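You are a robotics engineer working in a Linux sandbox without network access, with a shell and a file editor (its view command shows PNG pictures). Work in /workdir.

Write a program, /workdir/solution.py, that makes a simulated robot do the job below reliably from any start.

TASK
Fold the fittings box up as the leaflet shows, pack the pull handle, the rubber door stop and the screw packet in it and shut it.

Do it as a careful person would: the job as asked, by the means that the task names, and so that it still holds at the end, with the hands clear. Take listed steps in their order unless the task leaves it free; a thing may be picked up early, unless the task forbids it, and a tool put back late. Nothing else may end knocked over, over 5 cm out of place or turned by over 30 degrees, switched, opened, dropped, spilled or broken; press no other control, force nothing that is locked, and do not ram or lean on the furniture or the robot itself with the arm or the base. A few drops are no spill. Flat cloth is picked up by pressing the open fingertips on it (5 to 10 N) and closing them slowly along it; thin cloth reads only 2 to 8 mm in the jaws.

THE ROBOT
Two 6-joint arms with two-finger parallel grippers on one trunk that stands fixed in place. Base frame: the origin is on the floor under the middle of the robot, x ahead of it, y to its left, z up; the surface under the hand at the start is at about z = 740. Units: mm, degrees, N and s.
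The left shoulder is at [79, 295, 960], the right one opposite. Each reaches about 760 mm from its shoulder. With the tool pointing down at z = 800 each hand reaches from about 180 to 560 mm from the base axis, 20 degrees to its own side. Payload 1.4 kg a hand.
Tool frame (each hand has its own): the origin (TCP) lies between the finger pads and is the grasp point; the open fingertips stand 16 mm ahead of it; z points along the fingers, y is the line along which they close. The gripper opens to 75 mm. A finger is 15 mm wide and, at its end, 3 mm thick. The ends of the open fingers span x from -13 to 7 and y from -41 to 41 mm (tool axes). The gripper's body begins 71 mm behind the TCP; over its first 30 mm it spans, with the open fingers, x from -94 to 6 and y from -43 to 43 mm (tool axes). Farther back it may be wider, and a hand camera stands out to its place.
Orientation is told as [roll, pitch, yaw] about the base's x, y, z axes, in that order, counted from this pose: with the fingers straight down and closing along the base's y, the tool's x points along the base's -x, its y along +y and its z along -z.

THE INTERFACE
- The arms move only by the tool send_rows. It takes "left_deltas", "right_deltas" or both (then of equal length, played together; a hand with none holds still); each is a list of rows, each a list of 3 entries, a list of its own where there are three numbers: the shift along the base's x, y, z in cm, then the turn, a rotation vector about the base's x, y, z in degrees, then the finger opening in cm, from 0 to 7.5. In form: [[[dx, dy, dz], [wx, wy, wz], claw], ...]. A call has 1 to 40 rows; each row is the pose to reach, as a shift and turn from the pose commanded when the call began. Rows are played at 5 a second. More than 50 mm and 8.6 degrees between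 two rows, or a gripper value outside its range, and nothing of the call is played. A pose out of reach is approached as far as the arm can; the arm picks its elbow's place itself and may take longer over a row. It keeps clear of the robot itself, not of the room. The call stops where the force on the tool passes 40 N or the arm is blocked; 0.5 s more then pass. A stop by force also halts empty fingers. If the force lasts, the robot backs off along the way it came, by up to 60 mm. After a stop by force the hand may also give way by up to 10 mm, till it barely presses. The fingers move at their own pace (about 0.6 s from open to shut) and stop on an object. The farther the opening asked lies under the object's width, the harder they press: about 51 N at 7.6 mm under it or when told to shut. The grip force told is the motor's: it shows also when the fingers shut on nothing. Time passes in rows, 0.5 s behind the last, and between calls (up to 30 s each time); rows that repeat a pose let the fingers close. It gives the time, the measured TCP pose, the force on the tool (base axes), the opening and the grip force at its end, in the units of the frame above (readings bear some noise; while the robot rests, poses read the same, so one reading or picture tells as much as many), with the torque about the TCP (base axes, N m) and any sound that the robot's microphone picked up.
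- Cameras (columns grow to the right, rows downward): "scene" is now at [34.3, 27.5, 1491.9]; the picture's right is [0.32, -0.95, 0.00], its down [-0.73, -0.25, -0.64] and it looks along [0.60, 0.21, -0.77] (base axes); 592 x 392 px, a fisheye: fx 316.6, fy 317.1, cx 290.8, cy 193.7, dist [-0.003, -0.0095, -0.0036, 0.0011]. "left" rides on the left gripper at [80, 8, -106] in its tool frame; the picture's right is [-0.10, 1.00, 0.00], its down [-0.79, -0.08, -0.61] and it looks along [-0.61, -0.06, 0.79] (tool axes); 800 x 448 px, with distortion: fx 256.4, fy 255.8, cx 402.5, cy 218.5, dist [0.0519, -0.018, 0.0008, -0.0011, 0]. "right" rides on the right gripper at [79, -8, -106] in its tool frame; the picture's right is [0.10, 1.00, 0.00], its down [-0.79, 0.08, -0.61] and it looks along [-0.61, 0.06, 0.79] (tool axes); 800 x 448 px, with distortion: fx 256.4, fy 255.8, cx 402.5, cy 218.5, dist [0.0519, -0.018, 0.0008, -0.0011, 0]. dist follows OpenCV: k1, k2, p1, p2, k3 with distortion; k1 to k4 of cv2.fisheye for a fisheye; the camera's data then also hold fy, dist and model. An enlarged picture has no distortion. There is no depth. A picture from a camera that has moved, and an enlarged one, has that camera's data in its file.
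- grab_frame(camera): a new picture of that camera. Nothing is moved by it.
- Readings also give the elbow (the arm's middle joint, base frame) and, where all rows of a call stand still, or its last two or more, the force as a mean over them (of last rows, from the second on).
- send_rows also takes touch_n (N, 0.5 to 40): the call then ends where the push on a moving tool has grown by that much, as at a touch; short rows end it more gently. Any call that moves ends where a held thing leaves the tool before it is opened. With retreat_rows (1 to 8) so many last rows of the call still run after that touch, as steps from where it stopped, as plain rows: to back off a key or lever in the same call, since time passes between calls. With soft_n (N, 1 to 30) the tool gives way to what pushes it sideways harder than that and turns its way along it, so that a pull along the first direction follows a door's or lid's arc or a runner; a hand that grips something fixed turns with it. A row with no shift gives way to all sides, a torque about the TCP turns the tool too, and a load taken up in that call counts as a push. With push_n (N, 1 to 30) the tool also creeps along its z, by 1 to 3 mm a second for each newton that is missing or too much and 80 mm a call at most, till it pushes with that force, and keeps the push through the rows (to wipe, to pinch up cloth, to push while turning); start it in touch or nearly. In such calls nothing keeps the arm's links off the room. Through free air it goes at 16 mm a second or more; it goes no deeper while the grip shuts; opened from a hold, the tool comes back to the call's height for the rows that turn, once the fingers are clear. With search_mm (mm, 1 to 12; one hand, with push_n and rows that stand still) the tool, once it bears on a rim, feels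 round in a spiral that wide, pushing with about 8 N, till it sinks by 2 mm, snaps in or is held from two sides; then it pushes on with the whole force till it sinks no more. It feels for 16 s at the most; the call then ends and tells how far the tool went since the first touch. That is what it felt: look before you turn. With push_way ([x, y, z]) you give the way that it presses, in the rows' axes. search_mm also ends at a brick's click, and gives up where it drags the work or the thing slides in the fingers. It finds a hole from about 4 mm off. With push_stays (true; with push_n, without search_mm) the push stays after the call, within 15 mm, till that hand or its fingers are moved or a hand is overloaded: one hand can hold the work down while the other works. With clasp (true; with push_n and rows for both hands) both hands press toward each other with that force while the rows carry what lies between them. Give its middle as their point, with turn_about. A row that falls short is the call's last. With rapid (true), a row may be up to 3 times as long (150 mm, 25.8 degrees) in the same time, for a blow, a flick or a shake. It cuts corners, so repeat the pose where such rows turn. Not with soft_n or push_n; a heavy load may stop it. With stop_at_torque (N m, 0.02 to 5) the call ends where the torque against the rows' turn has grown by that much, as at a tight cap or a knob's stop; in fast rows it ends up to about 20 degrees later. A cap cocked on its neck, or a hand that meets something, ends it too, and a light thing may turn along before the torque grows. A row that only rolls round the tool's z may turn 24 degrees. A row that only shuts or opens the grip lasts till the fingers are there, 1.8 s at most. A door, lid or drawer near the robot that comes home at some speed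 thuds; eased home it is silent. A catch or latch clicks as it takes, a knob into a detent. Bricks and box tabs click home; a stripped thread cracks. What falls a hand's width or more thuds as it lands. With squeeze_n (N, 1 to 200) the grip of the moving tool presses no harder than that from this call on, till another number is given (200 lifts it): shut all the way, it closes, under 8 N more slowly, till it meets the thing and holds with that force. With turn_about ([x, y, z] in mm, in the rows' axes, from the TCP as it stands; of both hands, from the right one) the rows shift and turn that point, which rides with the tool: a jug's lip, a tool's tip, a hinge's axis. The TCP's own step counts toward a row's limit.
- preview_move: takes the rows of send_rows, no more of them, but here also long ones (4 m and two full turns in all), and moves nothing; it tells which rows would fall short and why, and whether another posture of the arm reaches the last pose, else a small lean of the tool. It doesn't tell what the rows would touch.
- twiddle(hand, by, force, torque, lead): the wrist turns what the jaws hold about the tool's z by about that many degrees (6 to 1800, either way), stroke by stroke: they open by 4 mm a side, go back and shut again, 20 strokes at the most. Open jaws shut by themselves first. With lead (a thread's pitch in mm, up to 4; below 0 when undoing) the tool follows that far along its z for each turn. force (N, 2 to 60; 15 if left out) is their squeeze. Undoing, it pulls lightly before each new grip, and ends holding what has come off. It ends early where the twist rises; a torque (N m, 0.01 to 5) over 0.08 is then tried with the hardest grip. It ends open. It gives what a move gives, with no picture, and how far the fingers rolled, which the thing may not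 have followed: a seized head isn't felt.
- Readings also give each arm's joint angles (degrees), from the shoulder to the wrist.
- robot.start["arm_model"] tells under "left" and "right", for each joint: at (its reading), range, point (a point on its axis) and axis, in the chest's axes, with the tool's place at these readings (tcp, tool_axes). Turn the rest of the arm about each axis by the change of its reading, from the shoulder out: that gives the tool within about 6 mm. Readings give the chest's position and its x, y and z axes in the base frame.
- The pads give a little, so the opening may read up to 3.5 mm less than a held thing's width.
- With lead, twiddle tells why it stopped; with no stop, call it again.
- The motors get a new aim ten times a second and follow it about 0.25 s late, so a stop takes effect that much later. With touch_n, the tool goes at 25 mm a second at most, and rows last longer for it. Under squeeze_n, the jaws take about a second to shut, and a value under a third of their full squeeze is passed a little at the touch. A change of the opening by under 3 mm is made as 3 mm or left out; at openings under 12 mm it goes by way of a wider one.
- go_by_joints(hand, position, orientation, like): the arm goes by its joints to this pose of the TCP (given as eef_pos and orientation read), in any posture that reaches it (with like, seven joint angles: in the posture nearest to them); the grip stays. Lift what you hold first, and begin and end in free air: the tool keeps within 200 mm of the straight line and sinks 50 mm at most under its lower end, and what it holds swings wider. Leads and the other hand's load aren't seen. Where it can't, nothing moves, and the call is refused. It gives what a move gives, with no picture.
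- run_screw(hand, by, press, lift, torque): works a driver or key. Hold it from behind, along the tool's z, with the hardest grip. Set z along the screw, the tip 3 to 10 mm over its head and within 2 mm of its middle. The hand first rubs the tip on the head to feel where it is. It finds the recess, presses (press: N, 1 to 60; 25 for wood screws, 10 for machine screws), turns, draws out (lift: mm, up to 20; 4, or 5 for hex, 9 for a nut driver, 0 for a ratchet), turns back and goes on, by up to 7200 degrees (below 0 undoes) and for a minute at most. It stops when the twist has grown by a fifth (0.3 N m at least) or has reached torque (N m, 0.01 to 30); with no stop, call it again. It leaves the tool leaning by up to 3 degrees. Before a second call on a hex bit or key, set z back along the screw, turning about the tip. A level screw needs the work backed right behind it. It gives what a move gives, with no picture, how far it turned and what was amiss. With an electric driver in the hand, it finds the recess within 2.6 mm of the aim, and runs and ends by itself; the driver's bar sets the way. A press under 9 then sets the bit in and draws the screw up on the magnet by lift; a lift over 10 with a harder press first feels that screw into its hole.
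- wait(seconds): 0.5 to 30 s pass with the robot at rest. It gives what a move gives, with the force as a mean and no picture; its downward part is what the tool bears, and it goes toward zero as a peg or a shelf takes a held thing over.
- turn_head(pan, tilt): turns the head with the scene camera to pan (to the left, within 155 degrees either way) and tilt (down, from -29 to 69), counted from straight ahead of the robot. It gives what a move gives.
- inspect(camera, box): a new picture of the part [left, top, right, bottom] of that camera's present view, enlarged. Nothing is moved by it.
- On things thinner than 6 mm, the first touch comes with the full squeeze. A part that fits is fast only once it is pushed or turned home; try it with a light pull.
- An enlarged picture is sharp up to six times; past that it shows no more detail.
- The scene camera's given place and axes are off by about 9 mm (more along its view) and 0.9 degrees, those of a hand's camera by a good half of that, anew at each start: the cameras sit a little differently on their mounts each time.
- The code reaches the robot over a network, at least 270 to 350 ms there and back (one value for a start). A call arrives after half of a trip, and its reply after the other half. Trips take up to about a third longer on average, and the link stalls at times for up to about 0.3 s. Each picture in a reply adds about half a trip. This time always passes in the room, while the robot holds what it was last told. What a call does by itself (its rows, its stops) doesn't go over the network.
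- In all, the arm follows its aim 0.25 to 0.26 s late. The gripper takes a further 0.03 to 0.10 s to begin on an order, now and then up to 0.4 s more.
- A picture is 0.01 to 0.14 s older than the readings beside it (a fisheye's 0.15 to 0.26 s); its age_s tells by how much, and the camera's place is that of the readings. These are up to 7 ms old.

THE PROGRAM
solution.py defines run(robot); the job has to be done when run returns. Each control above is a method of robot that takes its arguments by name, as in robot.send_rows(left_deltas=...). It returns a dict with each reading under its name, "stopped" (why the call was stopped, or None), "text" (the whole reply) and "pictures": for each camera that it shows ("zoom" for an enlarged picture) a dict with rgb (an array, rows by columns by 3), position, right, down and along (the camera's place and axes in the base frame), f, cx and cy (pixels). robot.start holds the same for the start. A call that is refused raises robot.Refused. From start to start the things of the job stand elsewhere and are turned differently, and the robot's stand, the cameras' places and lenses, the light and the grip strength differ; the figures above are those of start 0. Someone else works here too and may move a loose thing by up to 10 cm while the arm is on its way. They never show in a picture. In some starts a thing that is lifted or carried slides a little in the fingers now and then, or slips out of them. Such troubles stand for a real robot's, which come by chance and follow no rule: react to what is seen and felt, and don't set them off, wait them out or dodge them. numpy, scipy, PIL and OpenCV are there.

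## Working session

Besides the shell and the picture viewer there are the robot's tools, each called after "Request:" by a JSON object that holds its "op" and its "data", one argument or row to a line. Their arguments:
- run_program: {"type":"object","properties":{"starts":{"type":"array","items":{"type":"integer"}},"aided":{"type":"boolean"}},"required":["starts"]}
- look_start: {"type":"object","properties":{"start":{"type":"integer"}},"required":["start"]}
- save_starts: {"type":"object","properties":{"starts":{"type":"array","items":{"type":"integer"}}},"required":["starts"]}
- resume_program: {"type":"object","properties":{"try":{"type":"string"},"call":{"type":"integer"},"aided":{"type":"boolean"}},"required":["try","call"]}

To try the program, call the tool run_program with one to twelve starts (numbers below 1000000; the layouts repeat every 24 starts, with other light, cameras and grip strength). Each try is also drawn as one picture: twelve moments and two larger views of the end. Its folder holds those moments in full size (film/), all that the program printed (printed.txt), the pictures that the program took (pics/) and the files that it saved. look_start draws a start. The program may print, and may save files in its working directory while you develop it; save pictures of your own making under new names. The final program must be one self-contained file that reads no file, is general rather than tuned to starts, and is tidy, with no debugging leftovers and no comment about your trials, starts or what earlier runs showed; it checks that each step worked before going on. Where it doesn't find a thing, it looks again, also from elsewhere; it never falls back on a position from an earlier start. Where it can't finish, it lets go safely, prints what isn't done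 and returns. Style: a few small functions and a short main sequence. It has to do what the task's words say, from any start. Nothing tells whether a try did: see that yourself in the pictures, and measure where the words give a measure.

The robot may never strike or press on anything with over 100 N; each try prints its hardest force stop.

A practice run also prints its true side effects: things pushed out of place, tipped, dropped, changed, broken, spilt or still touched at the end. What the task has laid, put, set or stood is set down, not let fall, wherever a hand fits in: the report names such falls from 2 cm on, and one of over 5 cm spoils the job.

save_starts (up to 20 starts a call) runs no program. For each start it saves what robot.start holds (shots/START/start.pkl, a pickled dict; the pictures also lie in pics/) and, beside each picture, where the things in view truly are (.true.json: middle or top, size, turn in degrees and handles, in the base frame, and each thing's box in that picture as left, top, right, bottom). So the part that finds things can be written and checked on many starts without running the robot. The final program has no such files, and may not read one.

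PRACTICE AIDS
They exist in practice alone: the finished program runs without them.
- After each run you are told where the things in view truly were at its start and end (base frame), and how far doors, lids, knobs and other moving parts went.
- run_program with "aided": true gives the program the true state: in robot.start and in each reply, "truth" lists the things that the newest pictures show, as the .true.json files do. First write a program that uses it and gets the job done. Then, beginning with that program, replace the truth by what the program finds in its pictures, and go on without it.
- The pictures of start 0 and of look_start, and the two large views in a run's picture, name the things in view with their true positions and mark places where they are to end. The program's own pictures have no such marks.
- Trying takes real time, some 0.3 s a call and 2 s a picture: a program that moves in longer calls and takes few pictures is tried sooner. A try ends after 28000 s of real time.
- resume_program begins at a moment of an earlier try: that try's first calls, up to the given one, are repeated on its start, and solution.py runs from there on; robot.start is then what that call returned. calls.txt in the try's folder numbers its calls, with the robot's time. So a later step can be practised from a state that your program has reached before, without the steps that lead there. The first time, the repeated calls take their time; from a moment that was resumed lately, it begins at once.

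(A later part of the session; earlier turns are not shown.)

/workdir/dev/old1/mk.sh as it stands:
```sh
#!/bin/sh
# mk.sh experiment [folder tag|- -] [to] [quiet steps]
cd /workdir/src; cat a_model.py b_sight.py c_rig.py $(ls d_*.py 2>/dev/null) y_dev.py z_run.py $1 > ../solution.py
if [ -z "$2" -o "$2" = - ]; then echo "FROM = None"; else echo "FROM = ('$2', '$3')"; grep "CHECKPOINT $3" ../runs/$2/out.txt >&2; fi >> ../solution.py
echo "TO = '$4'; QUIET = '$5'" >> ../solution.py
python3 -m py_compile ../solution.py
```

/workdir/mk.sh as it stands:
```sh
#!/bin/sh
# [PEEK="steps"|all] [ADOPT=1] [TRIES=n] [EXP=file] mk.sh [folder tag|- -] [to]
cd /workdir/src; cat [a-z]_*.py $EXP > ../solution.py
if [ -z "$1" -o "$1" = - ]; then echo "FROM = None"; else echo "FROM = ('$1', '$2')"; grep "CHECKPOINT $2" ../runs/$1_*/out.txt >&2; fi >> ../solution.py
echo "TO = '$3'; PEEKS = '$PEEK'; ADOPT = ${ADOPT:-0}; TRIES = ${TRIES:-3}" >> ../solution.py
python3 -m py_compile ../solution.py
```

```bash
cd /workdir && cat src/f_fold.py
```

```text
# ---------------------------------------------------------------- folding

def hold(rig, hand, at, lean, press=22, edge=0):
    """Brings the box to its work place and pins it to the table there with shut fingers."""
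    place_box(rig, edge)
    if hand not in rig.pinning():
        at = np.array([*at, CARD])
        rig.move({hand: [key(at + 80 * Z, 180, (0, lean), 0, 0), key(at + 10 * Z)]})
        rig.move({hand: [key(at), key(force=-press * Z)]}, 12)
        look(rig)


def outer_pad(head, way, gap):
    return np.sign(attitude(head, (0, 0))[:, 1] @ way) * gap / 2


def rolled(head, lean, way, angle):
    """The heading and lean of a hand that has turned with a panel by this angle."""
    return head_and_lean(turn(np.cross(way, Z) * angle) @ attitude(head, lean))


def start_fold(rig, hand, edge, way, depth, head, lean, roll=47):
    """Catches a flat panel's edge with one finger, pins the card behind its crease with the other and rolls it up."""
    at, gap, press = np.array([*edge, CARD]) - (depth + 7) * way, depth + 15, -23 * Z - 4 * way
    pad = -outer_pad(head, way, gap)
    rolling = [key(at + 4 * way, *rolled(head, lean, way, angle), depth - 12 if angle > 25 else 0, pad * depth / gap,
                   press + (Z + 0.4 * way) * angle / 5) for angle in (0, 12, 24, 33, roll)]
    for tilt in (-2, -1, -3, -2, 0):
        rig.move({hand: [key(at + 70 * Z, *rolled(head, lean, way, tilt), gap, pad), key(at + 10 * Z)]})
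        rig.move({hand: [key(at), key(force=press), key(gap=0, force=press)]}, 10, hold=3, squeeze_n=19)
        rig.move({hand: rolling[:3]}, 28, hold=2)
        caught = rig.gap(hand) > depth - 16
        if caught:
            rig.move({hand: rolling[3:]}, 28, hold=1)
        rig.move({hand: [key(at + 4 * way + 3 * Z), key(gap=gap, pad=pad), key(at + 45 * Z, head, lean)]})
        if caught:
            return
    raise Failed("a panel's edge could not be lifted")


def press_over(rig, hand, name, spot, goal, peak):
    """Presses a standing panel on over in short steps, each from where it has got to and as hard as it needs."""
    _, crease, way, _ = PANELS[name]
    for _ in range(12):
        lever = rig.where(hand) - (*crease, CARD / 2)
        angle = 93 - np.degrees(np.arctan2(lever @ way, lever[2]))
        force = np.clip(np.linalg.norm(rig.last[hand][FORCE]) + (goal - angle) / 12, 2, 14)
        if goal == peak and angle > peak - 4:
            return
        goal = min(angle + 18, peak)
        at, frame = on_panel(name, spot, {name: goal})
        rig.move({hand: [key(at, force=force * frame[:, 2])]}, 14)
        peek(rig, hand)


def bend(rig, hand, name, edge, poses, force, head, lean, wedge=2):
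    """Takes a panel's raised edge with the inside of the outer finger and carries it through these folds."""
    way, path = PANELS[name][2], []
    for share, angles in zip(np.linspace(0, 1, len(poses)), poses):
        at, frame = on_panel(name, [*edge, 0], angles)
        low = max(0, 1 - 2.5 * share)
        pose, finger = rolled(head, lean, way, -wedge * low), turn(np.cross(Z, way) * wedge * low) @ Z
        at = at - 2 * frame @ way - 10 * (finger if frame[:, 2] @ finger > 0 else frame @ way)
        push = min(2 * share, 0.25 + 0.75 * share) * Z - 0.45 * low * way
        path.append(key([*at[:2], max(at[2], 2)], *pose, force=force * frame @ push))
    at, rising = path[0][AT] + (11 + wedge / 5) * way, [angles[name] for angles in poses if angles[name] < 104]
    rig.move({hand: [key(at + 70 * Z, path[0][HEAD], path[0][LEAN], 70, outer_pad(head, way, 70)), key(at)]})
    rig.move({hand: path[:len(rising)]}, 14, hold=1)
    if len(rising) < len(path):
        press_over(rig, hand, name, (*edge, 0) - 12 * way, rising[-1], poses[-1][name])
    else:
        rig.insist(hand, unit(path[-1][FORCE]), 2 * force)
    peek(rig, hand)
    back = [key(waypoint[AT] + 2 * Z) for waypoint in path[-2:len(path) * 2 // 5 - 1:-1]]
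    rig.move({hand: back + [key(back[-1][AT] + 10 * way), key(back[-1][AT] + 10 * way + 55 * Z)]}, 14)


def sweep(name, first, last, count=10):
    return [{name: angle} for angle in np.linspace(first, last, count)]


def any_fold(name):
    return sweep(name, -60, 140, 101) if name.endswith(" ear") else sweep(name, 0, 130, 66)


def between(names, *stages):
    steps = [np.linspace(a, b, 4)[:3] for a, b in zip(stages, stages[1:])] + [stages[-1:]]
    return [dict(zip(names, angles)) for angles in np.concatenate(steps)]


def fold_panel(rig, hand, name, edge, head, lean, peak, force, least, curled=False):
    """Folds a flat panel so far over that it stays at the least angle or more when it has sprung back."""
    _, crease, way, _ = PANELS[name]
    for more in (0, 5, 10):
        if rig.angle(name) >= least:
            return
        try:
            if rig.angle(name) < 32 and not curled:
                start_fold(rig, hand, edge, way, np.subtract(edge, crease) @ way[:2], head, lean)
            bend(rig, hand, name, edge, sweep(name, 10, peak + more, 11), force, head, lean)
        finally:
            make_way(rig, hand)
            look(rig, any_fold(name))
    if rig.angle(name) < least:
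        raise Failed(f"the {name} does not stay up")


def fold_sides(rig):
    front, back = rig.hands()
    for name, u, lean in (("far side", 150.5, 20), ("near side", -150.5, 5)):
        hold(rig, back, (-15, 55), -38, edge=u)
        fold_panel(rig, front, name, (u, -50), 270, (0, lean), peak=147, force=7, least=70)


def swing_ear(rig, hand, name, lever):
    """Swings a standing ear in with the outer finger, tip first and rising, so that it does not dig in."""
    parent, crease, way, _ = PANELS[name]
    (u, v), path = np.sign(crease), []
    for angle in np.linspace(min(rig.angle(name) - 28, -38), 112, 8):
        at, frame = on_panel(name, np.array([u * (112 + max(0, angle) / 25), crease[1], -5]) + lever * way,
                             {parent: 74 if angle > 0 else 90, name: angle})
        lean = np.interp(angle, (-40, 0), (0, 14)) * frame[0, 2], -36 * v
        path.append(key(at, 180 - 90 * v, lean, force=0.7 * frame[:, 2]))
    at, head = path[0][AT], path[0][HEAD]
    rig.move({hand: [key(at + 75 * Z, head, path[0][LEAN], 72, outer_pad(head, u * X, 72)), key(at)]})
    rig.move({hand: path}, 16, hold=1)
    peek(rig, hand)
    rig.move({hand: [key(path[4][AT]), key(path[3][AT] + 12 * way + 10 * Z), key(path[3][AT] + 12 * way + 65 * Z)]}, 25)


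def pinch_ear(rig, hand, name, width):
    """Straddles a side wall, which doubles its ear back, and squeezes the two together."""
    u, v = np.sign(PANELS[name][1])
    away, over = np.array([u * 110, v * 128, 24]), np.array([u * 99, v * 52, 24])
    rig.move({hand: [key(away + 55 * Z, 180 - 90 * v, (0, -25 * v), 60, 0), key(away)]})
    rig.move({hand: [key(over)]}, 16)
    rig.move({hand: [key(over - u * (width / 2 - 4) * X, gap=width)]}, hold=3, squeeze_n=200)
    peek(rig, hand)
    rig.move({hand: [key(over, gap=50), key(over + 28 * v * Y), key(over + 28 * v * Y + 55 * Z)]}, 25)


def fold_ears(rig, hand, end, width, least):
    for name in (f"near {end} ear", f"far {end} ear"):
        look(rig, any_fold(PANELS[name][0]), any_fold(name))
        for lever, share in ((43, 1), (37, 0.8), (46, 0.6)):
            if rig.angle(name) >= least:
                break
            if rig.angle(name) < 55:
                swing_ear(rig, hand, name, lever)
            pinch_ear(rig, hand, name, width * share)
            make_way(rig, hand)
            rig.belief.set_folds({name: 90})
            look(rig, any_fold(PANELS[name][0]), any_fold(name))
        if rig.angle(name) < least:
            raise Failed(f"the {name} does not stay in")


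def fold_back_ears(rig):
    front, back = rig.hands()
    hold(rig, front, (-15, -28), 30, 14)
    fold_ears(rig, back, "back", width=12, least=85)


def fold_front_ears(rig):
    """These ears are left to spring out a little, so that they lie against the front wall when it comes up."""
    front, back = rig.hands()
    hold(rig, back, (-15, 55), -38, 14)
    fold_ears(rig, front, "front", width=31, least=64)


FRONT = ("front", "top", "inner")
LOCKED = {"front": 90, "top": 80, "inner": 100, "near side": 90, "far side": 90, "near front ear": 90, "far front ear": 90}
UNLOCKED = [dict(zip(FRONT, (wall, min(0.7 * curl, 42), max(0.3 * curl, curl - 42))))
            for wall in range(0, 80, 4) for curl in range(0, 140, 10)]


def raise_front(rig, hand):
    """Lifts the three front panels as one and bends them up against the ears."""
    start_fold(rig, hand, (-25, -178), -Y, 50, 180, (0, 0), 38)
    bend(rig, hand, "inner", (-20, -178), between(FRONT, (0, 5, 5), (45, 10, 15), (84, 14, 18)), 1.5, 180, (10, 0), 35)
    make_way(rig, hand)
    look(rig, UNLOCKED)
    if rig.angle("front") < 25:
        raise Failed("the front wall does not stay up")


def along_top(wall, top, depth=58, gap=None):
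    """Fingers that reach so far down over the inner wall and the wall's top, at these folds."""
    at, _ = on_panel("top", [-18, depth - 181, CARD / 2], {"front": wall, "top": top})
    return key(at, *rolled(180, (10, 0), Y, 90 - wall - top), gap, 0)


def crease_top(rig, hand):
    """Takes the inner wall and the narrow wall top together and bends them over, so that they will clear the ears."""
    wall, top = rig.angle("front"), rig.angle("top") + rig.angle("inner")
    rig.move({hand: [along_top(wall, top, -20, 44)]})
    rig.move({hand: [along_top(wall, top)]}, 20)
    rig.grasp(hand, 20)
    peek(rig, hand)
    rig.move({hand: [along_top(*folds) for folds in np.linspace((wall, top), (42, 96), 5)]}, 30, hold=1)
    peek(rig, hand)
    rig.move({hand: [along_top(47, 48)]}, 30)
    rig.move({hand: [key(gap=36), along_top(47, 48, -20)]}, 25)
    make_way(rig, hand)
    look(rig, UNLOCKED)


def on_inner(*stages):
    """The inner finger on the inner wall, through stages of three folds and a push along v and z."""
    return [key(on_panel("inner", [-10, -166, 0], stage)[0], 180, (0, 0), 66, 33, (0, stage["v"], stage["z"]))
            for stage in between(FRONT + ("v", "z"), *stages)]


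def roll_over(rig, hand):
    """Presses the inner wall down over the ears; easing off in between lets them slide back to the front wall."""
    wall, *curl = (rig.angle(name) for name in FRONT)
    level, down = (68, 82, 50, -2, -8), (84, 80, 58, -2, -9)
    eased = 84, 58, max(29, curl[1]), 0.5, -2.5
    path = on_inner((wall - 15, *curl, 0, 0), (min(76, 150 - sum(curl)), *curl, 1, -1), level)
    rig.move({hand: [key(path[0][AT] + 40 * Z, 180, (0, 0), 66, 33), path[0]]})
    rig.move({hand: path}, 14)
    peek(rig, hand)
    for _ in range(7):
        rig.move({hand: on_inner(level, eased)}, 8, hold=2)
        peek(rig, hand)
        rig.move({hand: on_inner(eased, down)}, 14)
        peek(rig, hand)
        if rig.where(hand)[2] < 38:
            rig.move({hand: on_inner(down, (88, 84, 74, -5, -4))}, 14)
            peek(rig, hand)
            return True
    return False


def close_wall(rig, hand):
    """Squeezes the inner wall against the front wall; rolling the fingers lifts its tabs over the floor."""
    rig.move({hand: [key(gap=0, pad=18, force=(0, -4, -2))]}, 8, hold=2, squeeze_n=200)
    peek(rig, hand)
    for roll in (14, 18, 22, 22):
        lifting = [key((-10, -72, 19), lean=(0, roll), pad=0)] if rig.gap(hand) > 14 else []
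        rig.move({hand: lifting + [key((-10, -73, 17), lean=(0, 0), pad=0)]}, 12, hold=3)
        peek(rig, hand)
        if rig.gap(hand) < 14:
            break
    return 5 < rig.gap(hand) < 14


def lock_tabs(rig):
    """Rolls the fingers, which drives the inner wall down; till it clicks, pins nearer and grips higher and harder."""
    front, back = rig.hands()
    rig.move({front: [key(lean=(0, -14), force=(0, -8, -8))]}, 12, hold=3, squeeze_n=24)
    peek(rig, front)
    if not rig.clicked:
        rig.move({back: [key((-20, 55, 12)), key((-28, 15, 12)), key((-28, 15, CARD)), key(force=-22 * Z)]}, 12)
    for height, squeeze, roll in ((33, 30, 14), (33, 45, 18), (38, 50, 22)):
        if not rig.clicked:
            u, v, z = rig.where(front) + 3 * Y
            rig.move({front: [key((u, v, z), lean=(0, 0), gap=15), key((u, v, height))]}, 12, hold=1)
            rig.grasp(front, squeeze)
            rig.move({front: [key(lean=(0, -roll), force=(0, -3, -5))]}, 12, hold=3)
            peek(rig, front)


def tuck_front(rig, hand):
    if roll_over(rig, hand):
        if close_wall(rig, hand):
            lock_tabs(rig)
        rig.move({hand: [key(), key(gap=36), key(lean=(0, 0))]}, 12)
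    make_way(rig, hand)
    look(rig, [LOCKED] + [{**{name: rig.angle(name) for name in LOCKED}, **folds} for folds in UNLOCKED])
    if rig.angle("front") < 90:
        raise Failed("the front wall's tabs are not in their slots")


def bear_on_front(rig, hand, force):
    """Presses the front wall's top down with both fingers."""
    rig.move({hand: [key((0, -60, 115), 92, (0, 48), 60, 0), key((0, -60, 63))]})
    rig.move({hand: [key((0, -60, 52)), key(force=-force * Z)]}, 12, hold=2)


def fold_front(rig):
    front, back = rig.hands()
    hold(rig, back, (-20, 55), -42)
    if rig.angle("front") < 25:
        raise_front(rig, front)
    if sum(rig.angle(name) for name in FRONT) < 78:
        crease_top(rig, front)
    if rig.angle("front") < 90:
        tuck_front(rig, front)
    bear_on_front(rig, front, 27)
    if not rig.clicked:
        raise Failed("the front wall's tabs did not click home")


def lift_lid(rig, hand):
    """Curls the flap's edge, takes it and draws the lid and the back wall up by it, so that a finger fits under them."""
    if rig.angle("flap") < 32:
        start_fold(rig, hand, (-15, 310), Y, 41.5, 180, (0, 0))
        rig.belief.set_folds({"flap": 22})
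    path = [key(on_panel("flap", [-30, 292, 1.5], {"back": a, "lid": -max(0, a - 40) / 2, "flap": 50})[0],
                *rolled(180, (10, 0), Y, min(a, 20 + a / 2) - 40), force=a / 25 * turn(a * X) @ Y)
            for a in np.linspace(0, 64, 9)]
    rig.move({hand: [key(path[0][AT] + (0, 30, 40), path[0][HEAD], path[0][LEAN], 56, 0), key(path[0][AT] + 14 * Y)]})
    peek(rig, hand)
    rig.move({hand: path[:1]}, 14)
    rig.grasp(hand, 20)
    peek(rig, hand)
    rig.move({hand: path}, 30, hold=1)
    peek(rig, hand)
    rig.move({hand: path[:2:-1]}, 30)
    rig.move({hand: [key(gap=40)]}, hold=1)
    rig.move({hand: [key(path[3][AT] + (0, 40, 15)), key(path[3][AT] + (0, 90, 30))]})


def lid_slope(rig):
    _, v, z = on_panel("lid", [0, 268.5, 0], rig.belief.angles())[0]
    return np.degrees(np.arctan2(z, v - 76.5))


def on_lid(back, lid, reach, push):
    """A fingertip on the lid's outside at these folds, so far from its crease."""
    at, frame = on_panel("lid", [-10, 125.6 + reach, -3], {"back": back, "lid": lid})
    return key(at, 180, (0, -52), 0, 0, push * frame[:, 2])


def raise_back(rig):
    """Reaches under the lid and pushes on it near its crease, which brings the back wall up."""
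    front, back = rig.hands()
    hold(rig, front, (-15, 30), 36, 16)
    if lid_slope(rig) < 10:
        lift_lid(rig, back)
        look(rig, OPEN)
    if lid_slope(rig) < 10:
        raise Failed("the lid does not stay off the table")
    rig.move({back: [key((-70, 345, 110), 180, (0, -25), 0, 0), key((-75, 305, 16), lean=(0, -52))]})
    rig.move({back: [key((-10, 238, 14)), key((-10, 212, 62)), on_lid(42, 14, 100, 0), on_lid(52, 22, 90, 0),
                     on_lid(55, 22, 35, 0)]}, 22)
    peek(rig, back)
    rig.move({back: [on_lid(70, 20, 30, 2), on_lid(92, 20, 30, 3)]}, 18, hold=1)
    peek(rig, back)
    rig.move({back: [key((-10, 120, 60)), key((-10, 200, 40)), key((-40, 310, 50), lean=(0, -20))]}, 25)
    make_way(rig, back)
    look(rig, OPEN)
    if lid_slope(rig) < 28:
        raise Failed("the back wall does not stay up")


def hold_on_back(rig, hand, edge=0):
    """Rocks the box onto its back wall, whose fold stays as it is, and pins the lid to the table."""
    place_box(rig, edge)
    if hand not in rig.pinning():
        rock(rig, hand, "back", 142, 22)
        look(rig, sweep("base", 10, 56, 24))


def fold_wings_and_flap(rig):
    """The flap is only half folded: its spring against the front wall is what keeps the lid shut."""
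    front, back = rig.hands()
    for name, u in (("far wing", 138), ("near wing", -138)):
        hold_on_back(rig, front, u)
        fold_panel(rig, back, name, (u, 229), 90, (0, -20), peak=168, force=8, least=84)
    fold_panel(rig, back, "flap", (-15, 310), 180, (0, -10), peak=101, force=3, least=48, curled=True)
    make_way(rig, front)
    look(rig, OPEN)
    if lid_slope(rig) < 33:
        raise_back(rig)
```

```bash
cd /workdir && cat src/g_shut.py src/x_main.py src/y_dev.py src/z_run.py
```

```text
# ---------------------------------------------------------------- shutting

TUCKED = [{"back": back, "lid": slope - back, "flap": 268 - slope} for back in (80, 85, 90) for slope in range(160, 185, 2)]


def astride(lid, reach, tilt, along=0, down=0):
    """One finger on the lid, so far from its crease; the other lies beyond the lid's end, by tilt degrees lower."""
    at, frame = on_panel("lid", [-10, 125.6 + reach, -1], {"back": 90, "lid": lid})
    return key(at, 180, (0, lid + tilt - 90), 74, 37, frame @ (0, -along, down))


def prop(push):
    """The shut fingers against the back wall."""
    return key((-10, 80, 38), 180, (0, -60), 0, 0, (0, -push, -push / 5))


def against_prop(rig, *stages):
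    front, back = rig.hands()
    rig.move({front: [astride(*stage) for stage in stages], back: [prop(stage[3] + 1) for stage in stages]}, 10, hold=1)
    peek(rig, front)


def bring_lid_over(rig):
    """Swings the lid over the box while the other hand bears on the front wall.

    A lid that is creased already is pushed near its crease, lest its wings come down on the back ears."""
    front, back = rig.hands()
    bear_on_front(rig, front, 12)
    look(rig)
    wall, lid = rig.angle("back"), rig.angle("lid")
    reach = np.interp(lid, (20, 40), (112, 25))
    stages = between(("back", "lid", "reach", "push"), (wall - 15, lid, reach, 0), (88, max(lid, 8), max(reach, 50), 1),
                     (90, max(lid, 44), 95, 1.5), (90, 58, 85, 2))
    rig.move({back: [key((-60, 345, 150), 180, (0, -25), 0, 0), key((-65, 300, 65), lean=(0, -52))]})
    rig.move({back: [on_lid(**stage) for stage in stages] + [key(force=-2 * Z)]}, 18)
    peek(rig, front)
    if rig.where(back)[2] > 120:
        rig.move({back: [on_lid(**stage) for stage in stages[2::-1]] + [key((-65, 300, 65))]}, 25)
        raise Failed("the lid does not come over the box")
    rig.move({front: [key((0, -60, 60)), key((-30, -105, 70), lean=(0, 40))]}, 25)


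def take_lid(rig):
    """The front hand goes astride the lid's end, and the other props the back wall."""
    front, back = rig.hands()
    rig.move({front: [key((-30, -145, 130), 180, (0, 20), 74, 0), astride(48, 135, 62)]}, 25)
    rig.move({front: [astride(54, 122, 52), astride(60, 122, 45, down=1.2)]}, 12)
    rig.move({back: [on_lid(90, 45, 80, 0), key((-10, 105, 70)), key((-10, 100, 38), lean=(0, -60))]}, 25)
    rig.move({back: [prop(0.5)]}, 12)
    peek(rig, front)


def tuck_flap(rig, further):
    """Bends the flap in till it lies along the finger, and lowers it behind the front wall; tells if it went in.

    A flap that lands on the wall's top is lifted off it and pushed harder."""
    front, _ = rig.hands()
    against_prop(rig, (60, 118, 20, 0, 1.2), (59, 103 + further, 10, 0.5, 1.5), (59, 92 + further, 21 + further, 1.5, 1.7))
    against_prop(rig, (59, 75, 26 + further, 5, 2))
    for bent in ((61, 66, 26 + further, 8, 1), (64, 66, 32, 7.5, -3), (62, 62, 37, 11, -5), (62, 60, 40, 13, -6)):
        against_prop(rig, bent)
        against_prop(rig, (77, 66, 20, bent[3], 2.5))
        if rig.where(front)[2] < 71:
            break
    against_prop(rig, (78, 72, 19, 0, 2), (79, 82, 15, 0, 2))
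    against_prop(rig, (88, 84, -10, 0, 6))
    return rig.where(front)[2] < 54


def lid_is_down(rig, ajar):
    """Looks at the lid; its slope is judged once the picture is lined up on the near wall's top edge."""
    shot, evidence = look(rig, TUCKED + ajar), rig.belief.evidence
    shot = max((dict(shot, position=shot["position"] + shift * X) for shift in range(-8, 9)),
               key=lambda view: evidence(view, {"near side": 90}))
    rig.belief.set_folds(max(TUCKED + ajar, key=lambda angles: evidence(shot, angles)))
    return rig.angle("back") + rig.angle("lid") >= 174


def shut(rig):
    front, back = rig.hands()
    ajar = [{**folds, "flap": min(55, rig.angle("flap"))} for folds in OPEN if folds["back"] < 67]
    if lid_slope(rig) < 130:
        bring_lid_over(rig)
    take_lid(rig)
    tucked = any(tuck_flap(rig, further) for further in (0, 5))
    if tucked:
        against_prop(rig, (91, 84, -14, 0, 10))
        rig.move({back: [prop(5)]}, 8, hold=1)
        peek(rig, front)
    rig.move({back: [key((-10, 100, 40))]}, 12)
    for hand in (back, front):
        make_way(rig, hand)
    rig.robot.wait(seconds=5)
    if not (lid_is_down(rig, ajar) and tucked):
        raise Failed("the lid is not shut")
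# ---------------------------------------------------------------- the job

STEPS = [clear_table, fold_sides, fold_back_ears, fold_front_ears, fold_front, raise_back, fold_wings_and_flap,
         pack, shut]


def let_go(rig):
    for hand in SIDE:
        if rig.where(hand)[2] < 80:
            make_way(rig, hand)


def attempt(rig, step, tries=4):
    """Does a step; when it fails, looks at the box, draws it back to its place and does what is left of the step."""
    for done in range(tries):
        try:
            if done and step in STEPS[1:]:
                hands_aside(rig)
                look(rig)
                place_box(rig)
            return step(rig)
        except Failed:
            if done == tries - 1:
                raise
        finally:
            let_go(rig)


def run(robot):
    rig = Rig(robot)
    try:
        for step in [calibrate] + STEPS:
            attempt(rig, step)
    except (Failed, robot.Refused) as trouble:
        print(f"Not done from '{step.__name__}' on: {trouble}")
    hands_aside(rig)
# ---- development hooks
import sys, os, pickle, time, builtins, json
np.set_printoptions(suppress=True, precision=1, linewidth=220)
_out = None
def print(*a):
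    global _out
    _out = _out or open('out.txt', 'w'); _out.write(' '.join(map(str, a)) + '\n'); _out.flush()
def startno(): return int(os.getcwd().split('start')[-1].split('_')[0])
class Tap:
    def __init__(s, robot, n=0): s._r = robot; s.n = n; s.start = robot.start; s.Refused = robot.Refused; s.T = {}; s.fresh = {}; s.fresh_sd = 0
    def __getattr__(s, name):
        def call(**kw):
            r = getattr(s._r, name)(**kw); s.n += 1
            if name in ('grab_frame', 'inspect') and r.get('truth'):
                s.fresh = {t['name']: t for t in r['truth']}; s.T.update(s.fresh)
            for t in r.get('truth') or []:
                if t['name'].endswith('screwdriver'):
                    now = np.array([*t['centre'], t.get('yaw', 0), t.get('tilt', 0)], float)
                    if abs(now - s.fresh_sd).max() > .5: print('DRIVER', s.n, name, now.round().astype(int).tolist()); s.fresh_sd = now
            if name in ('send_rows', 'go_by_joints'):
                extra = [l for l in r['text'].split('\n') if not l.startswith(('t:', 'left_', 'right_', 'chest', 'head', 'truth', 'stops so far')) and 'joints allow' not in l]
                if extra or r['stopped']: print('NOTE', s.n, [e[:260] for e in extra])
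            return r
        return call
def true_name(n, mirror):
    n = n.replace('far', 'right' if mirror > 0 else 'left').replace('near', 'left' if mirror > 0 else 'right').replace('wing', 'lid wing')
    return 'fittings box ' + {'front': 'front wall', 'top': 'wall top', 'inner': 'inner wall', 'back': 'back wall', 'flap': 'lid flap'}.get(n, n)
def short(n): return ''.join(w[0] for w in n.split()) if ' ' in n else n
def true_place(T, mirror):
    b = T['fittings box']; yaw = (b['yaw'] + 90) % 180 - 90
    return np.array([*b['centre'][:2], yaw])
def true_angles(T, mirror): return {n: T[true_name(n, mirror)]['now'] for n in CREASES if true_name(n, mirror) in T}
_allowed = allowed; _warn = [0]
def allowed(hand, q):
    c = _allowed(hand, q); s = RIG and RIG[0]
    if s and sys._getframe(1).f_code.co_name == 'move' and abs(c - q).max() > .5 and _warn[0] != s.robot.n: _warn[0] = s.robot.n; print('CLIP', s.robot.n + 1, hand, q)
    return c
_S = np.array([[0, 0, 7, 3, 4], [0, -12, -5, -43, 19], [0, -96, 15, -72, 10], [0, -88, -54, -89, 14], [0, -11, 13, -81, 16], [0, -18, -19, -89, 8], [0, -38, -3, -127, 6], [0, 85, -2, -117, 9], [0, 32, 4, -119, 2], [1, 2, -8, -25, 39], [1, 30, -3, -4, 28], [1, -65, -11, 1, 29], [2, -2, 7, 0, 65], [2, -1, 2, -60, 33], [2, 0, 0, -130, 35]], float)
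def clearance(qs):
    C = []
    for h, sg in SIDE.items():
        q = qs[h]; g = (q[6] if len(q) > 6 else RIG[0].last[h][GAP]) / 2
        S = np.r_[_S, [[0, x, s * (g + y), z, r] for s in (1, -1) for x, y, z, r in ((3, 2, 12, 4), (0, 8, -15, 9), (-8, 15, -52, 16), (-50, 10, -55, 12))]]
        p, a, R = chain(h, q); f = S[:, 0].astype(int)
        Rs = np.array([R, turn(q[0] * Z) @ turn(sum(q[1:4]) * Y), turn(q[0] * Z) @ turn(sum(q[1:3]) * Y)])
        C.append(p[[-1, 4, 3]][f] + np.einsum('kij,kj->ki', Rs[f], S[:, 1:4] * [1, sg, 1]))
    return (np.linalg.norm(C[0][:, None] - C[1], axis=2) - S[:, 4][:, None] - S[:, 4]).min()
_play = Rig.play
def play(s, rows, options):
    c = min(clearance({**s.command, **r}) for r in rows)
    if c < 25: print('CLOSE', s.robot.n + 1, round(c))
    return _play(s, rows, options)
Rig.play = play
_move = Rig.move
def move(s, ways, *a, **kw):
    r = _move(s, ways, *a, **kw)
    for h in ways:
        k = s.last[h]; F = np.array(s.reply[h + '_force']) @ s.belief.frame()[1]
        pickle.dump((s.robot.n, h, s.aim[h], s.command[h], read_joints(s.reply, h), s.ways[h], k, r), open('moves.pkl', 'ab'))
        if VERBOSE[0]: print(f"{s.robot.n} {h[0]} at={k[AT].round()} o={k[3:6].round()+0} d={(s.where(h) - k[AT]).round()+0} f={k[FORCE].round()+0} F={0-F.round()} g={s.gap(h):.0f}".replace('. ', ' ').replace('.]', ']').replace('  ', ' ').replace('  ', ' ').replace('[ ', '').replace('[', '').replace(']', ''))
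    return r
Rig.move = move; VERBOSE = [1]
_shoot = Rig.shoot
def shoot(s, name, *a, **kw):
    shot = _shoot(s, name, *a, **kw); os.makedirs('shots', exist_ok=True)
    pickle.dump({**{k: v for k, v in shot.items() if k not in ('brown', 'rgb', 'slope', 'fluting')}, 'png': cv2.imencode('.png', shot['rgb'])[1], 'T': s.robot.fresh, 'n': s.robot.n, 'x': s.belief.x.copy(), 'mirror': s.belief.mirror, 'args': a}, open(f'shots/{s.robot.n:03d}.pkl', 'wb'))
    return shot
Rig.shoot = shoot
TOLD = {}
def tell(rig, tag=''):
    T = rig.robot.fresh; m = rig.belief.mirror
    N = {short(n): a for n, a in true_angles(T, m).items()}
    if 'fittings box' in T: N.update(zip(('x', 'y', 'yaw', 'tilt'), [*true_place(T, m), T['fittings box']['tilt']]))
    N = {n: a for n, a in N.items() if abs(a - TOLD.get(n, 0)) > 1.6}; TOLD.update(N)
    print('   T', rig.robot.n, ' '.join(f'{n}={a:.0f}' for n, a in N.items()), tag)
def peek(rig, cam):
    if PEEK[0]: rig.shoot(cam); tell(rig)
PEEK = [0]
_look = look
def look(rig, *choices):
    B = rig.belief; names = [n for c in choices for n in c[0]]
    try: shot = _look(rig, *choices)
    except Failed as e:
        print('LOOKFAIL', e)
        raise
    pickle.dump((rig.robot.n, choices), open('looks.pkl', 'ab'))
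    T = rig.robot.fresh; A = true_angles(T, B.mirror)
    tag = '| saw ' + ' '.join(f'{short(n)}={rig.angle(n):.0f}' + (f'({A[n]:.0f})' if abs(A.get(n, rig.angle(n)) - rig.angle(n)) > 3 else '') for n in names) + f' fit {SHARE[-1]:.2f}'
    tell(rig, tag + (f" err {B.get('place') - true_place(T, B.mirror)}" if 'fittings box' in T else f" at {B.get('place')}"))
    if ADOPT:
        B.set_folds({n: A[n] for n in names if n in A})
        if 'front' in names and A.get('front', 0) > 84 and A.get('top', 0) + A.get('inner', 99) > 165: B.set_folds(LOCKED)
    return shot
_update = Belief.update; SHARE = []
def update(s, *a): SHARE.append(_update(s, *a)); return SHARE[-1]
Belief.update = update
_check = Belief.check_thing; RIG = []; SCORES = []; _trust = Table.trust
def trust(s, t): r = _trust(s, t); SCORES.append(t._replace(score=t.score * r)); return r
def pose_no(t): return [w.parts is t.parts for w in WAYS_TO_LIE].index(True) % 3
def check_thing(s, *a):
    r = _check(s, *a)
    if RIG: print('   near', f'{r[0]:.2f}', r[1].round())
    return r
Table.trust = trust; Belief.check_thing = check_thing
_find = find_things; FOUND = {}
def find_things(rig, *a):
    SCORES.clear(); f = _find(rig, *a); T = rig.robot.T; o = []
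    for t in f:
        n, p = t.name, t.place
        if np.linalg.norm(p[:2] - FOUND.get(n, 0)) > 4:
            o.append(f"{n[:4]}{pose_no(t) or ''} {p.round().astype(int).tolist()} {t.score:.2f}/{max(m.score for m in SCORES if m.name == n and np.linalg.norm((m.place - p)[:2]) > 70):.2f}".replace(', ', ',') + (f" e{np.linalg.norm(p[:2] - T[n]['centre'][:2]):.0f}" + f" t{T[n]['tilt']}" * (T[n]['tilt'] > 10) if n in T else ''))
        FOUND[n] = p[:2]
    if o: print('   found', rig.robot.n, *o)
    return f
_pick = pick_up
def pick_up(rig, table, grips):
    g = _pick(rig, table, grips)
    print('PICK', rig.robot.n, grips[0].thing.name[:4], g and f'c{g.cost:.0f} p{g.pitch} g{rig.gap(g.hand):.0f}'); return g
def save(rig, tag):
    d = {k: v for k, v in rig.__dict__.items() if k not in ('robot', 'reply', 'belief')}
    pickle.dump((d, rig.belief.__dict__, rig.robot.n), open(f'ck_{tag}.pkl', 'wb')); print('CHECKPOINT', tag, rig.robot.n, f"t={rig.reply['t']:.0f}")
def restore(robot, folder, tag):
    d, b, n = pickle.load(open(f'/workdir/runs/{folder}_start{startno()}/ck_{tag}.pkl', 'rb'))
    rig = Rig(Tap(robot, n)); rig.__dict__.update(d); rig.belief = Belief([0, 0, 0], 1); new = rig.belief
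    if len(b['x']) < len(new.x):
        k = np.delete(np.arange(len(new.x)), 3); new.x[k] = b['x']; new.spread[np.ix_(k, k)] = b['spread']; new.mirror, new.brink = b['mirror'], b.get('brink', 0)
    else: new.__dict__.update(b)
    return rig
class Failed(Exception):
    def __init__(s, m): super().__init__(m); print('FAILED', RIG and RIG[0].robot.n, m, np.round(SHARE[-8:], 2).tolist() if 'agree' in m else '')
def restore_at(robot, folder, n):
    import glob
    d = f'/workdir/runs/{folder}_start{startno()}'
    tag = max((pickle.load(open(f, 'rb'))[2], f.split('ck_')[1][:-4]) for f in glob.glob(d + '/ck_*.pkl') if pickle.load(open(f, 'rb'))[2] <= n)[1]
    rig = restore(robot, folder, tag); rig.robot.n = n; f = open(d + '/moves.pkl', 'rb'); rig.later = []
    try:
        while 1:
            k, h, aim, cmd, _, ways, last, _ = pickle.load(f)
            if k <= n: rig.aim[h], rig.command[h], rig.ways[h], rig.last[h] = aim, cmd, ways, last
            else: rig.later.append((k, h, last))
    except EOFError: pass
    s = max(f for f in glob.glob(d + '/shots/*.pkl') if int(f[-7:-4]) <= n); rig.belief.x = pickle.load(open(s, 'rb'))['x']
    RIG[:] = [rig]; return rig
def see(rig, cam, name):
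    rig.shoot(cam); t = rig.robot.fresh.get(name)
    print('  THING', rig.robot.n, t and (np.round(t['centre']).tolist(), t['yaw'], t['tilt']), [(rig.gap(h), rig.reply[h + '_gripper_force']) for h in SIDE])
def run(robot):
    steps = [calibrate] + STEPS; names = [f.__name__ for f in steps]
    if FROM is None: rig = Rig(Tap(robot))
    else: rig = restore(robot, *FROM); steps = steps[names.index(FROM[1]) + 1:]
    RIG[:] = [rig]
    for f in steps:
        VERBOSE[0] = 1; PEEK[0] = PEEKS == 'all' or f.__name__ in PEEKS.split()
        try: attempt(rig, f, TRIES)
        except Failed as e: print('GAVE UP', e); break
        if f is calibrate: print('shares', np.round(SHARE, 2).tolist(), rig.belief.get('place') - true_place(rig.robot.T, 1) if rig.robot.T else '', rig.driver)
        save(rig, f.__name__)
        if f.__name__ == TO: return
    hands_aside(rig)
```

```bash
cd /workdir && PEEK="shut" TRIES=4 ./mk.sh && tail -3 solution.py && cat ord.sh && cat ends.py
```

```text
    hands_aside(rig)
FROM = None
TO = ''; PEEKS = 'shut'; ADOPT = 0; TRIES = 4
#!/bin/sh
cd /workdir; for d in runs/$1_*; do echo "== $d $(grep -hE '^(FAILED|GAVE|LOOKFAIL)' $d/out.txt | tr '\n' ';') $(grep CHECKPOINT $d/out.txt | tail -1) $(tail -2 $d/printed.txt)"; sed -n '/CHECKPOINT fold_front /,/CHECKPOINT fold_wings_and_flap/p' $d/out.txt | grep -E '^(   T|NOTE|CLOSE|CHECK|CLIP)' | sed -E 's/ err \[.*//; s/^ +T //; s/CHECKPOINT/@/; s/\| saw +/|/; s/ fit / /' | cut -c1-150 | tr '\n' ';'; echo; done
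"""ends.py run... : for each try, the program's own picture after packing and its last one"""
import glob,sys,cv2,numpy as np,json
from PIL import Image
ims=[]
for d in sorted(sum((glob.glob(f'runs/{r}_start*') for r in sys.argv[1:]),[])):
    Z=sorted(glob.glob(d+'/pics/*_zoom.png')); print(d[5:],open(d+'/printed.txt').read()[-300:].strip() or '-',end='; ')
    for f in Z[-2:]:
        im=np.array(Image.open(f).convert('RGB')); c=json.load(open(f[:-3]+'json')); b=im[...,0].astype(int)-im[...,2]
        P=lambda p:(lambda r:np.array([c['cx']+c['f']*r@c['right']/(r@c['along']),c['cy']+c['f']*r@c['down']/(r@c['along'])]))(np.subtract(p,c['position']))
        m=-1 if int(d.split('start')[1])%24 in (2,3,4,10,13,15,16,18,21) else 1
        x,y=P((400,-85*m,765)); h=int(c['f']*150/850)
        t=cv2.resize(cv2.getRectSubPix(im,(2*h,2*h),(float(x),float(y))),(230,230),interpolation=cv2.INTER_AREA); cv2.putText(t,d.split('start')[1],(3,16),0,.55,(255,255,0),2); ims.append(t)
ims+=[ims[0]*0]*(-len(ims)%6)
Image.fromarray(np.vstack([np.hstack(ims[k:k+6]) for k in range(0,len(ims),6)])).save('m.png')
```

Request:
{"op": "run_program", "data": {
  "starts": [312,314,319,320,294,295,296,297,298,299,300,301],
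  "aided": true
}}

```text
start 312: the program ran to its end; ended at 970 s after 348 calls; force stops 0; side effects: none; picture: runs/113_start312/film.png
truly, at the start (base frame, mm): fittings box middle [345.0, -37.0, 741.0], turned 20.0 degrees; pull handle middle [533.0, 265.0, 750.0], turned -34.0 degrees; fittings box inside top [344.0, -36.0, 743.0], turned 20.0 degrees; rubber door stop middle [571.0, 407.0, 750.0], turned -9.0 degrees; screw packet middle [680.0, -237.0, 750.0], turned -61.0 degrees; hanger screw middle [370.0, 553.0, 762.0], turned 0.0 degrees; hanger screw middle [370.0, 578.0, 762.0], turned 0.0 degrees; electric cross screwdriver middle [484.0, 520.0, 899.0], turned -90.0 degrees; hanger screw middle [370.0, 528.0, 762.0], turned 0.0 degrees; hanger screw middle [370.0, 503.0, 762.0], turned 0.0 degrees; screw block middle [370.0, 540.0, 750.0], turned -90.0 degrees; way bar (green end pushed in: it drives in; red: o middle [479.0, 520.0, 848.0], slid to 5.0 (shut -5.0, open 5.0); fittings box front wall middle [380.0, -132.0, 741.0], turned to -0.0 degrees (shut 90.0, open 0.0); hub cap middle [300.0, 655.0, 745.0], turned 0.0 degrees; fittings box left side middle [226.0, -81.0, 741.0], turned to 0.0 degrees (shut 90.0, open 0.0); fittings box wall top middle [389.0, -159.0, 741.0], turned to -0.0 degrees (shut 90.0, open 0.0)
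truly, at the end (base frame, mm): fittings box middle [395.0, -90.0, 741.0], turned 1.0 degrees; rubber door stop middle [332.0, -101.0, 753.0], turned -22.0 degrees; electric cross screwdriver middle [484.0, 520.0, 899.0], turned -90.0 degrees; screw block middle [370.0, 540.0, 750.0], turned -90.0 degrees; electric cross screwdriver shaft middle [485.0, 520.0, 795.0], turned to -0.0 degrees (shut 0.0, open 360.0); tool block middle [485.0, 520.0, 775.0], turned -90.0 degrees; nylon wheel middle [300.0, 780.0, 745.0], turned -90.0 degrees; fittings box wall top middle [396.0, -163.0, 791.0], turned to 87.3 degrees (shut 90.0, open 0.0); fittings box front wall middle [396.0, -166.0, 766.0], turned to 89.4 degrees (shut 90.0, open 0.0); fittings box inner wall middle [396.0, -159.0, 767.0], turned to 91.9 degrees (shut 90.0, open 0.0); fittings box lid flap middle [396.0, -155.0, 764.0], turned to 87.0 degrees (shut 90.0, open 0.0)
truly, parts that move: way bar (green end pushed in: it drives in; red: o slides from -5 (shut) to 5 (open) mm: 5 at the start, 5 to 5 on the way, 5 at the end; fittings box front wall turns from 90 (shut) to 0 (open) degrees: -0 at the start, -0.1 to 90.5 on the way, 89.4 at the end; fittings box left side turns from 90 (shut) to 0 (open) degrees: 0 at the start, 0 to 139.6 on the way, 89.6 at the end; fittings box wall top turns from 90 (shut) to 0 (open) degrees: -0 at the start, -0 to 87.4 on the way, 87.3 at the end; electric cross screwdriver shaft turns from 0 (shut) to 360 (open) degrees: -0 at the start, -0 to -0 on the way, -0 at the end; fittings box lid flap turns from 90 (shut) to 0 (open) degrees: 0 at the start, 0 to 108.8 on the way, 87 at the end; fittings box left front ear turns from 90 (shut) to 0 (open) degrees: -0 at the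 start, -10.2 to 139.2 on the way, 89.6 at the end; fittings box lid turns from 90 (shut) to 0 (open) degrees: -0 at the start, -0.2 to 93.1 on the way, 93.1 at the end

start 314: the program ran to its end; ended at 1113 s after 392 calls; force stops 0; side effects: none; picture: runs/113_start314/film.png
truly, at the start (base frame, mm): fittings box middle [345.0, 123.0, 741.0], turned 153.0 degrees; pull handle middle [246.0, 372.0, 750.0], turned 102.0 degrees; fittings box inside top [344.0, 121.0, 743.0], turned 153.0 degrees; rubber door stop middle [517.0, 322.0, 750.0], turned 25.0 degrees; screw packet middle [452.0, -214.0, 750.0], turned -142.0 degrees; fittings box lid middle [254.0, -52.0, 741.0], turned to 0.0 degrees (shut 90.0, open 0.0); fittings box back wall middle [298.0, 33.0, 741.0], turned to -0.0 degrees (shut 90.0, open 0.0); fittings box left lid wing middle [356.0, -108.0, 741.0], turned to 0.0 degrees (shut 90.0, open 0.0); fittings box lid flap middle [212.0, -134.0, 741.0], turned to 0.0 degrees (shut 90.0, open 0.0); fittings box right lid wing middle [150.0, -2.0, 741.0], turned to 0.0 degrees (shut 90.0, open 0.0); fittings box left back ear middle [410.0, -24.0, 741.0], turned to 0.0 degrees (shut 90.0, open 0.0); fittings box right back ear middle [186.0, 91.0, 741.0], turned to 0.0 degrees (shut 90.0, open 0.0); fittings box right front ear middle [279.0, 272.0, 741.0], turned to -0.0 degrees (shut 90.0, open 0.0); fittings box left side middle [457.0, 65.0, 741.0], turned to 0.0 degrees (shut 90.0, open 0.0); fittings box right side middle [232.0, 181.0, 741.0], turned to 0.0 degrees (shut 90.0, open 0.0); fittings box front wall middle [391.0, 213.0, 741.0], turned to -0.0 degrees (shut 90.0, open 0.0)
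truly, at the end (base frame, mm): fittings box middle [383.0, 87.0, 741.0], turned -180.0 degrees; fittings box inside top [383.0, 86.0, 743.0], turned -180.0 degrees; electric cross screwdriver middle [434.0, 570.0, 899.0], turned -90.0 degrees; screw block middle [320.0, 590.0, 750.0], turned -90.0 degrees; tool block middle [435.0, 570.0, 775.0], turned -90.0 degrees; hub cap middle [250.0, 705.0, 745.0], turned 0.0 degrees; fittings box wall top middle [382.0, 161.0, 791.0], turned to 87.6 degrees (shut 90.0, open 0.0); fittings box front wall middle [382.0, 164.0, 766.0], turned to 89.4 degrees (shut 90.0, open 0.0); fittings box inner wall middle [382.0, 157.0, 767.0], turned to 91.6 degrees (shut 90.0, open 0.0); fittings box lid flap middle [382.0, 153.0, 764.0], turned to 85.5 degrees (shut 90.0, open 0.0)
truly, parts that move: fittings box lid turns from 90 (shut) to 0 (open) degrees: 0 at the start, -0.1 to 94.3 on the way, 94.3 at the end; fittings box back wall turns from 90 (shut) to 0 (open) degrees: -0 at the start, -0 to 90.5 on the way, 89.1 at the end; fittings box left lid wing turns from 90 (shut) to 0 (open) degrees: 0 at the start, -1.3 to 165.3 on the way, 87.9 at the end; fittings box lid flap turns from 90 (shut) to 0 (open) degrees: 0 at the start, 0 to 109.3 on the way, 85.5 at the end; fittings box right lid wing turns from 90 (shut) to 0 (open) degrees: 0 at the start, 0 to 166.8 on the way, 89.1 at the end; fittings box left back ear turns from 90 (shut) to 0 (open) degrees: 0 at the start, -6 to 167.3 on the way, 90.9 at the end; fittings box right back ear turns from 90 (shut) to 0 (open) degrees: 0 at the start, -9.3 to 164.3 on the way, 90.4 at the end; fittings box right front ear turns from 90 (shut) to 0 (open) degrees: -0 at the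 start, -9.3 to 140.3 on the way, 89.6 at the end

start 319: the program ran to its end; ended at 1093 s after 384 calls; force stops 0; side effects: none; picture: runs/113_start319/film.png
truly, at the start (base frame, mm): fittings box middle [442.0, -135.0, 741.0], turned 19.0 degrees; pull handle middle [642.0, 202.0, 750.0], turned 2.0 degrees; fittings box inside top [441.0, -134.0, 743.0], turned 19.0 degrees; rubber door stop middle [462.0, 342.0, 750.0], turned -117.0 degrees; screw packet middle [674.0, -352.0, 750.0], turned -164.0 degrees; fittings box left side middle [322.0, -176.0, 741.0], turned to 0.0 degrees (shut 90.0, open 0.0); fittings box left back ear middle [290.0, -81.0, 741.0], turned to 0.0 degrees (shut 90.0, open 0.0); fittings box left front ear middle [356.0, -273.0, 741.0], turned to -0.0 degrees (shut 90.0, open 0.0); hanger screw middle [470.0, 453.0, 762.0], turned 0.0 degrees; hanger screw middle [470.0, 478.0, 762.0], turned 0.0 degrees; hanger screw middle [470.0, 503.0, 762.0], turned 0.0 degrees; hanger screw middle [470.0, 528.0, 762.0], turned 0.0 degrees; screw block middle [470.0, 490.0, 750.0], turned -90.0 degrees; hub cap middle [400.0, 605.0, 745.0], turned 0.0 degrees; fittings box back wall middle [409.0, -40.0, 741.0], turned to -0.0 degrees (shut 90.0, open 0.0); electric cross screwdriver middle [584.0, 470.0, 899.0], turned -90.0 degrees
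truly, at the end (base frame, mm): fittings box middle [400.0, -107.0, 741.0], turned 0.0 degrees; rubber door stop middle [340.0, -117.0, 753.0], turned -118.0 degrees; hanger screw middle [470.0, 478.0, 762.0], turned 0.0 degrees; hanger screw middle [470.0, 453.0, 762.0], turned 0.0 degrees; hanger screw middle [470.0, 503.0, 762.0], turned 0.0 degrees; hanger screw middle [470.0, 528.0, 762.0], turned 0.0 degrees; screw block middle [470.0, 490.0, 750.0], turned -90.0 degrees; electric cross screwdriver middle [584.0, 470.0, 899.0], turned -90.0 degrees; way bar (green end pushed in: it drives in; red: o middle [579.0, 470.0, 848.0], slid to 5.0 (shut -5.0, open 5.0); fittings box wall top middle [400.0, -181.0, 791.0], turned to 88.4 degrees (shut 90.0, open 0.0); nylon wheel middle [400.0, 730.0, 745.0], turned -90.0 degrees; fittings box front wall middle [400.0, -184.0, 766.0], turned to 89.4 degrees (shut 90.0, open 0.0); fittings box inner wall middle [400.0, -177.0, 767.0], turned to 90.8 degrees (shut 90.0, open 0.0); fittings box lid flap middle [400.0, -173.0, 764.0], turned to 86.2 degrees (shut 90.0, open 0.0); electric cross screwdriver shaft middle [585.0, 470.0, 795.0], turned to -0.0 degrees (shut 0.0, open 360.0); tool block middle [585.0, 470.0, 775.0], turned -90.0 degrees
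truly, parts that move: fittings box left side turns from 90 (shut) to 0 (open) degrees: 0 at the start, 0 to 139.4 on the way, 89.6 at the end; fittings box left back ear turns from 90 (shut) to 0 (open) degrees: 0 at the start, -10.1 to 163.9 on the way, 89.8 at the end; fittings box left front ear turns from 90 (shut) to 0 (open) degrees: -0 at the start, -10.1 to 138.2 on the way, 89.6 at the end; fittings box back wall turns from 90 (shut) to 0 (open) degrees: -0 at the start, -0 to 90.5 on the way, 89.1 at the end; way bar (green end pushed in: it drives in; red: o slides from -5 (shut) to 5 (open) mm: 5 at the start, 5 to 5 on the way, 5 at the end; fittings box lid flap turns from 90 (shut) to 0 (open) degrees: 0 at the start, 0 to 109 on the way, 86.2 at the end; fittings box front wall turns from 90 (shut) to 0 (open) degrees: -0 at the start, -0.1 to 90.5 on the way, 89.4 at the end; fittings box wall top turns from 90 (shut) to 0 (open) degrees: -0 at the start, -0.6 to 91.2 on the way, 88.4 at the end

start 320: the program ran to its end; ended at 1003 s after 355 calls; force stops 0; side effects: none; picture: runs/113_start320/film.png
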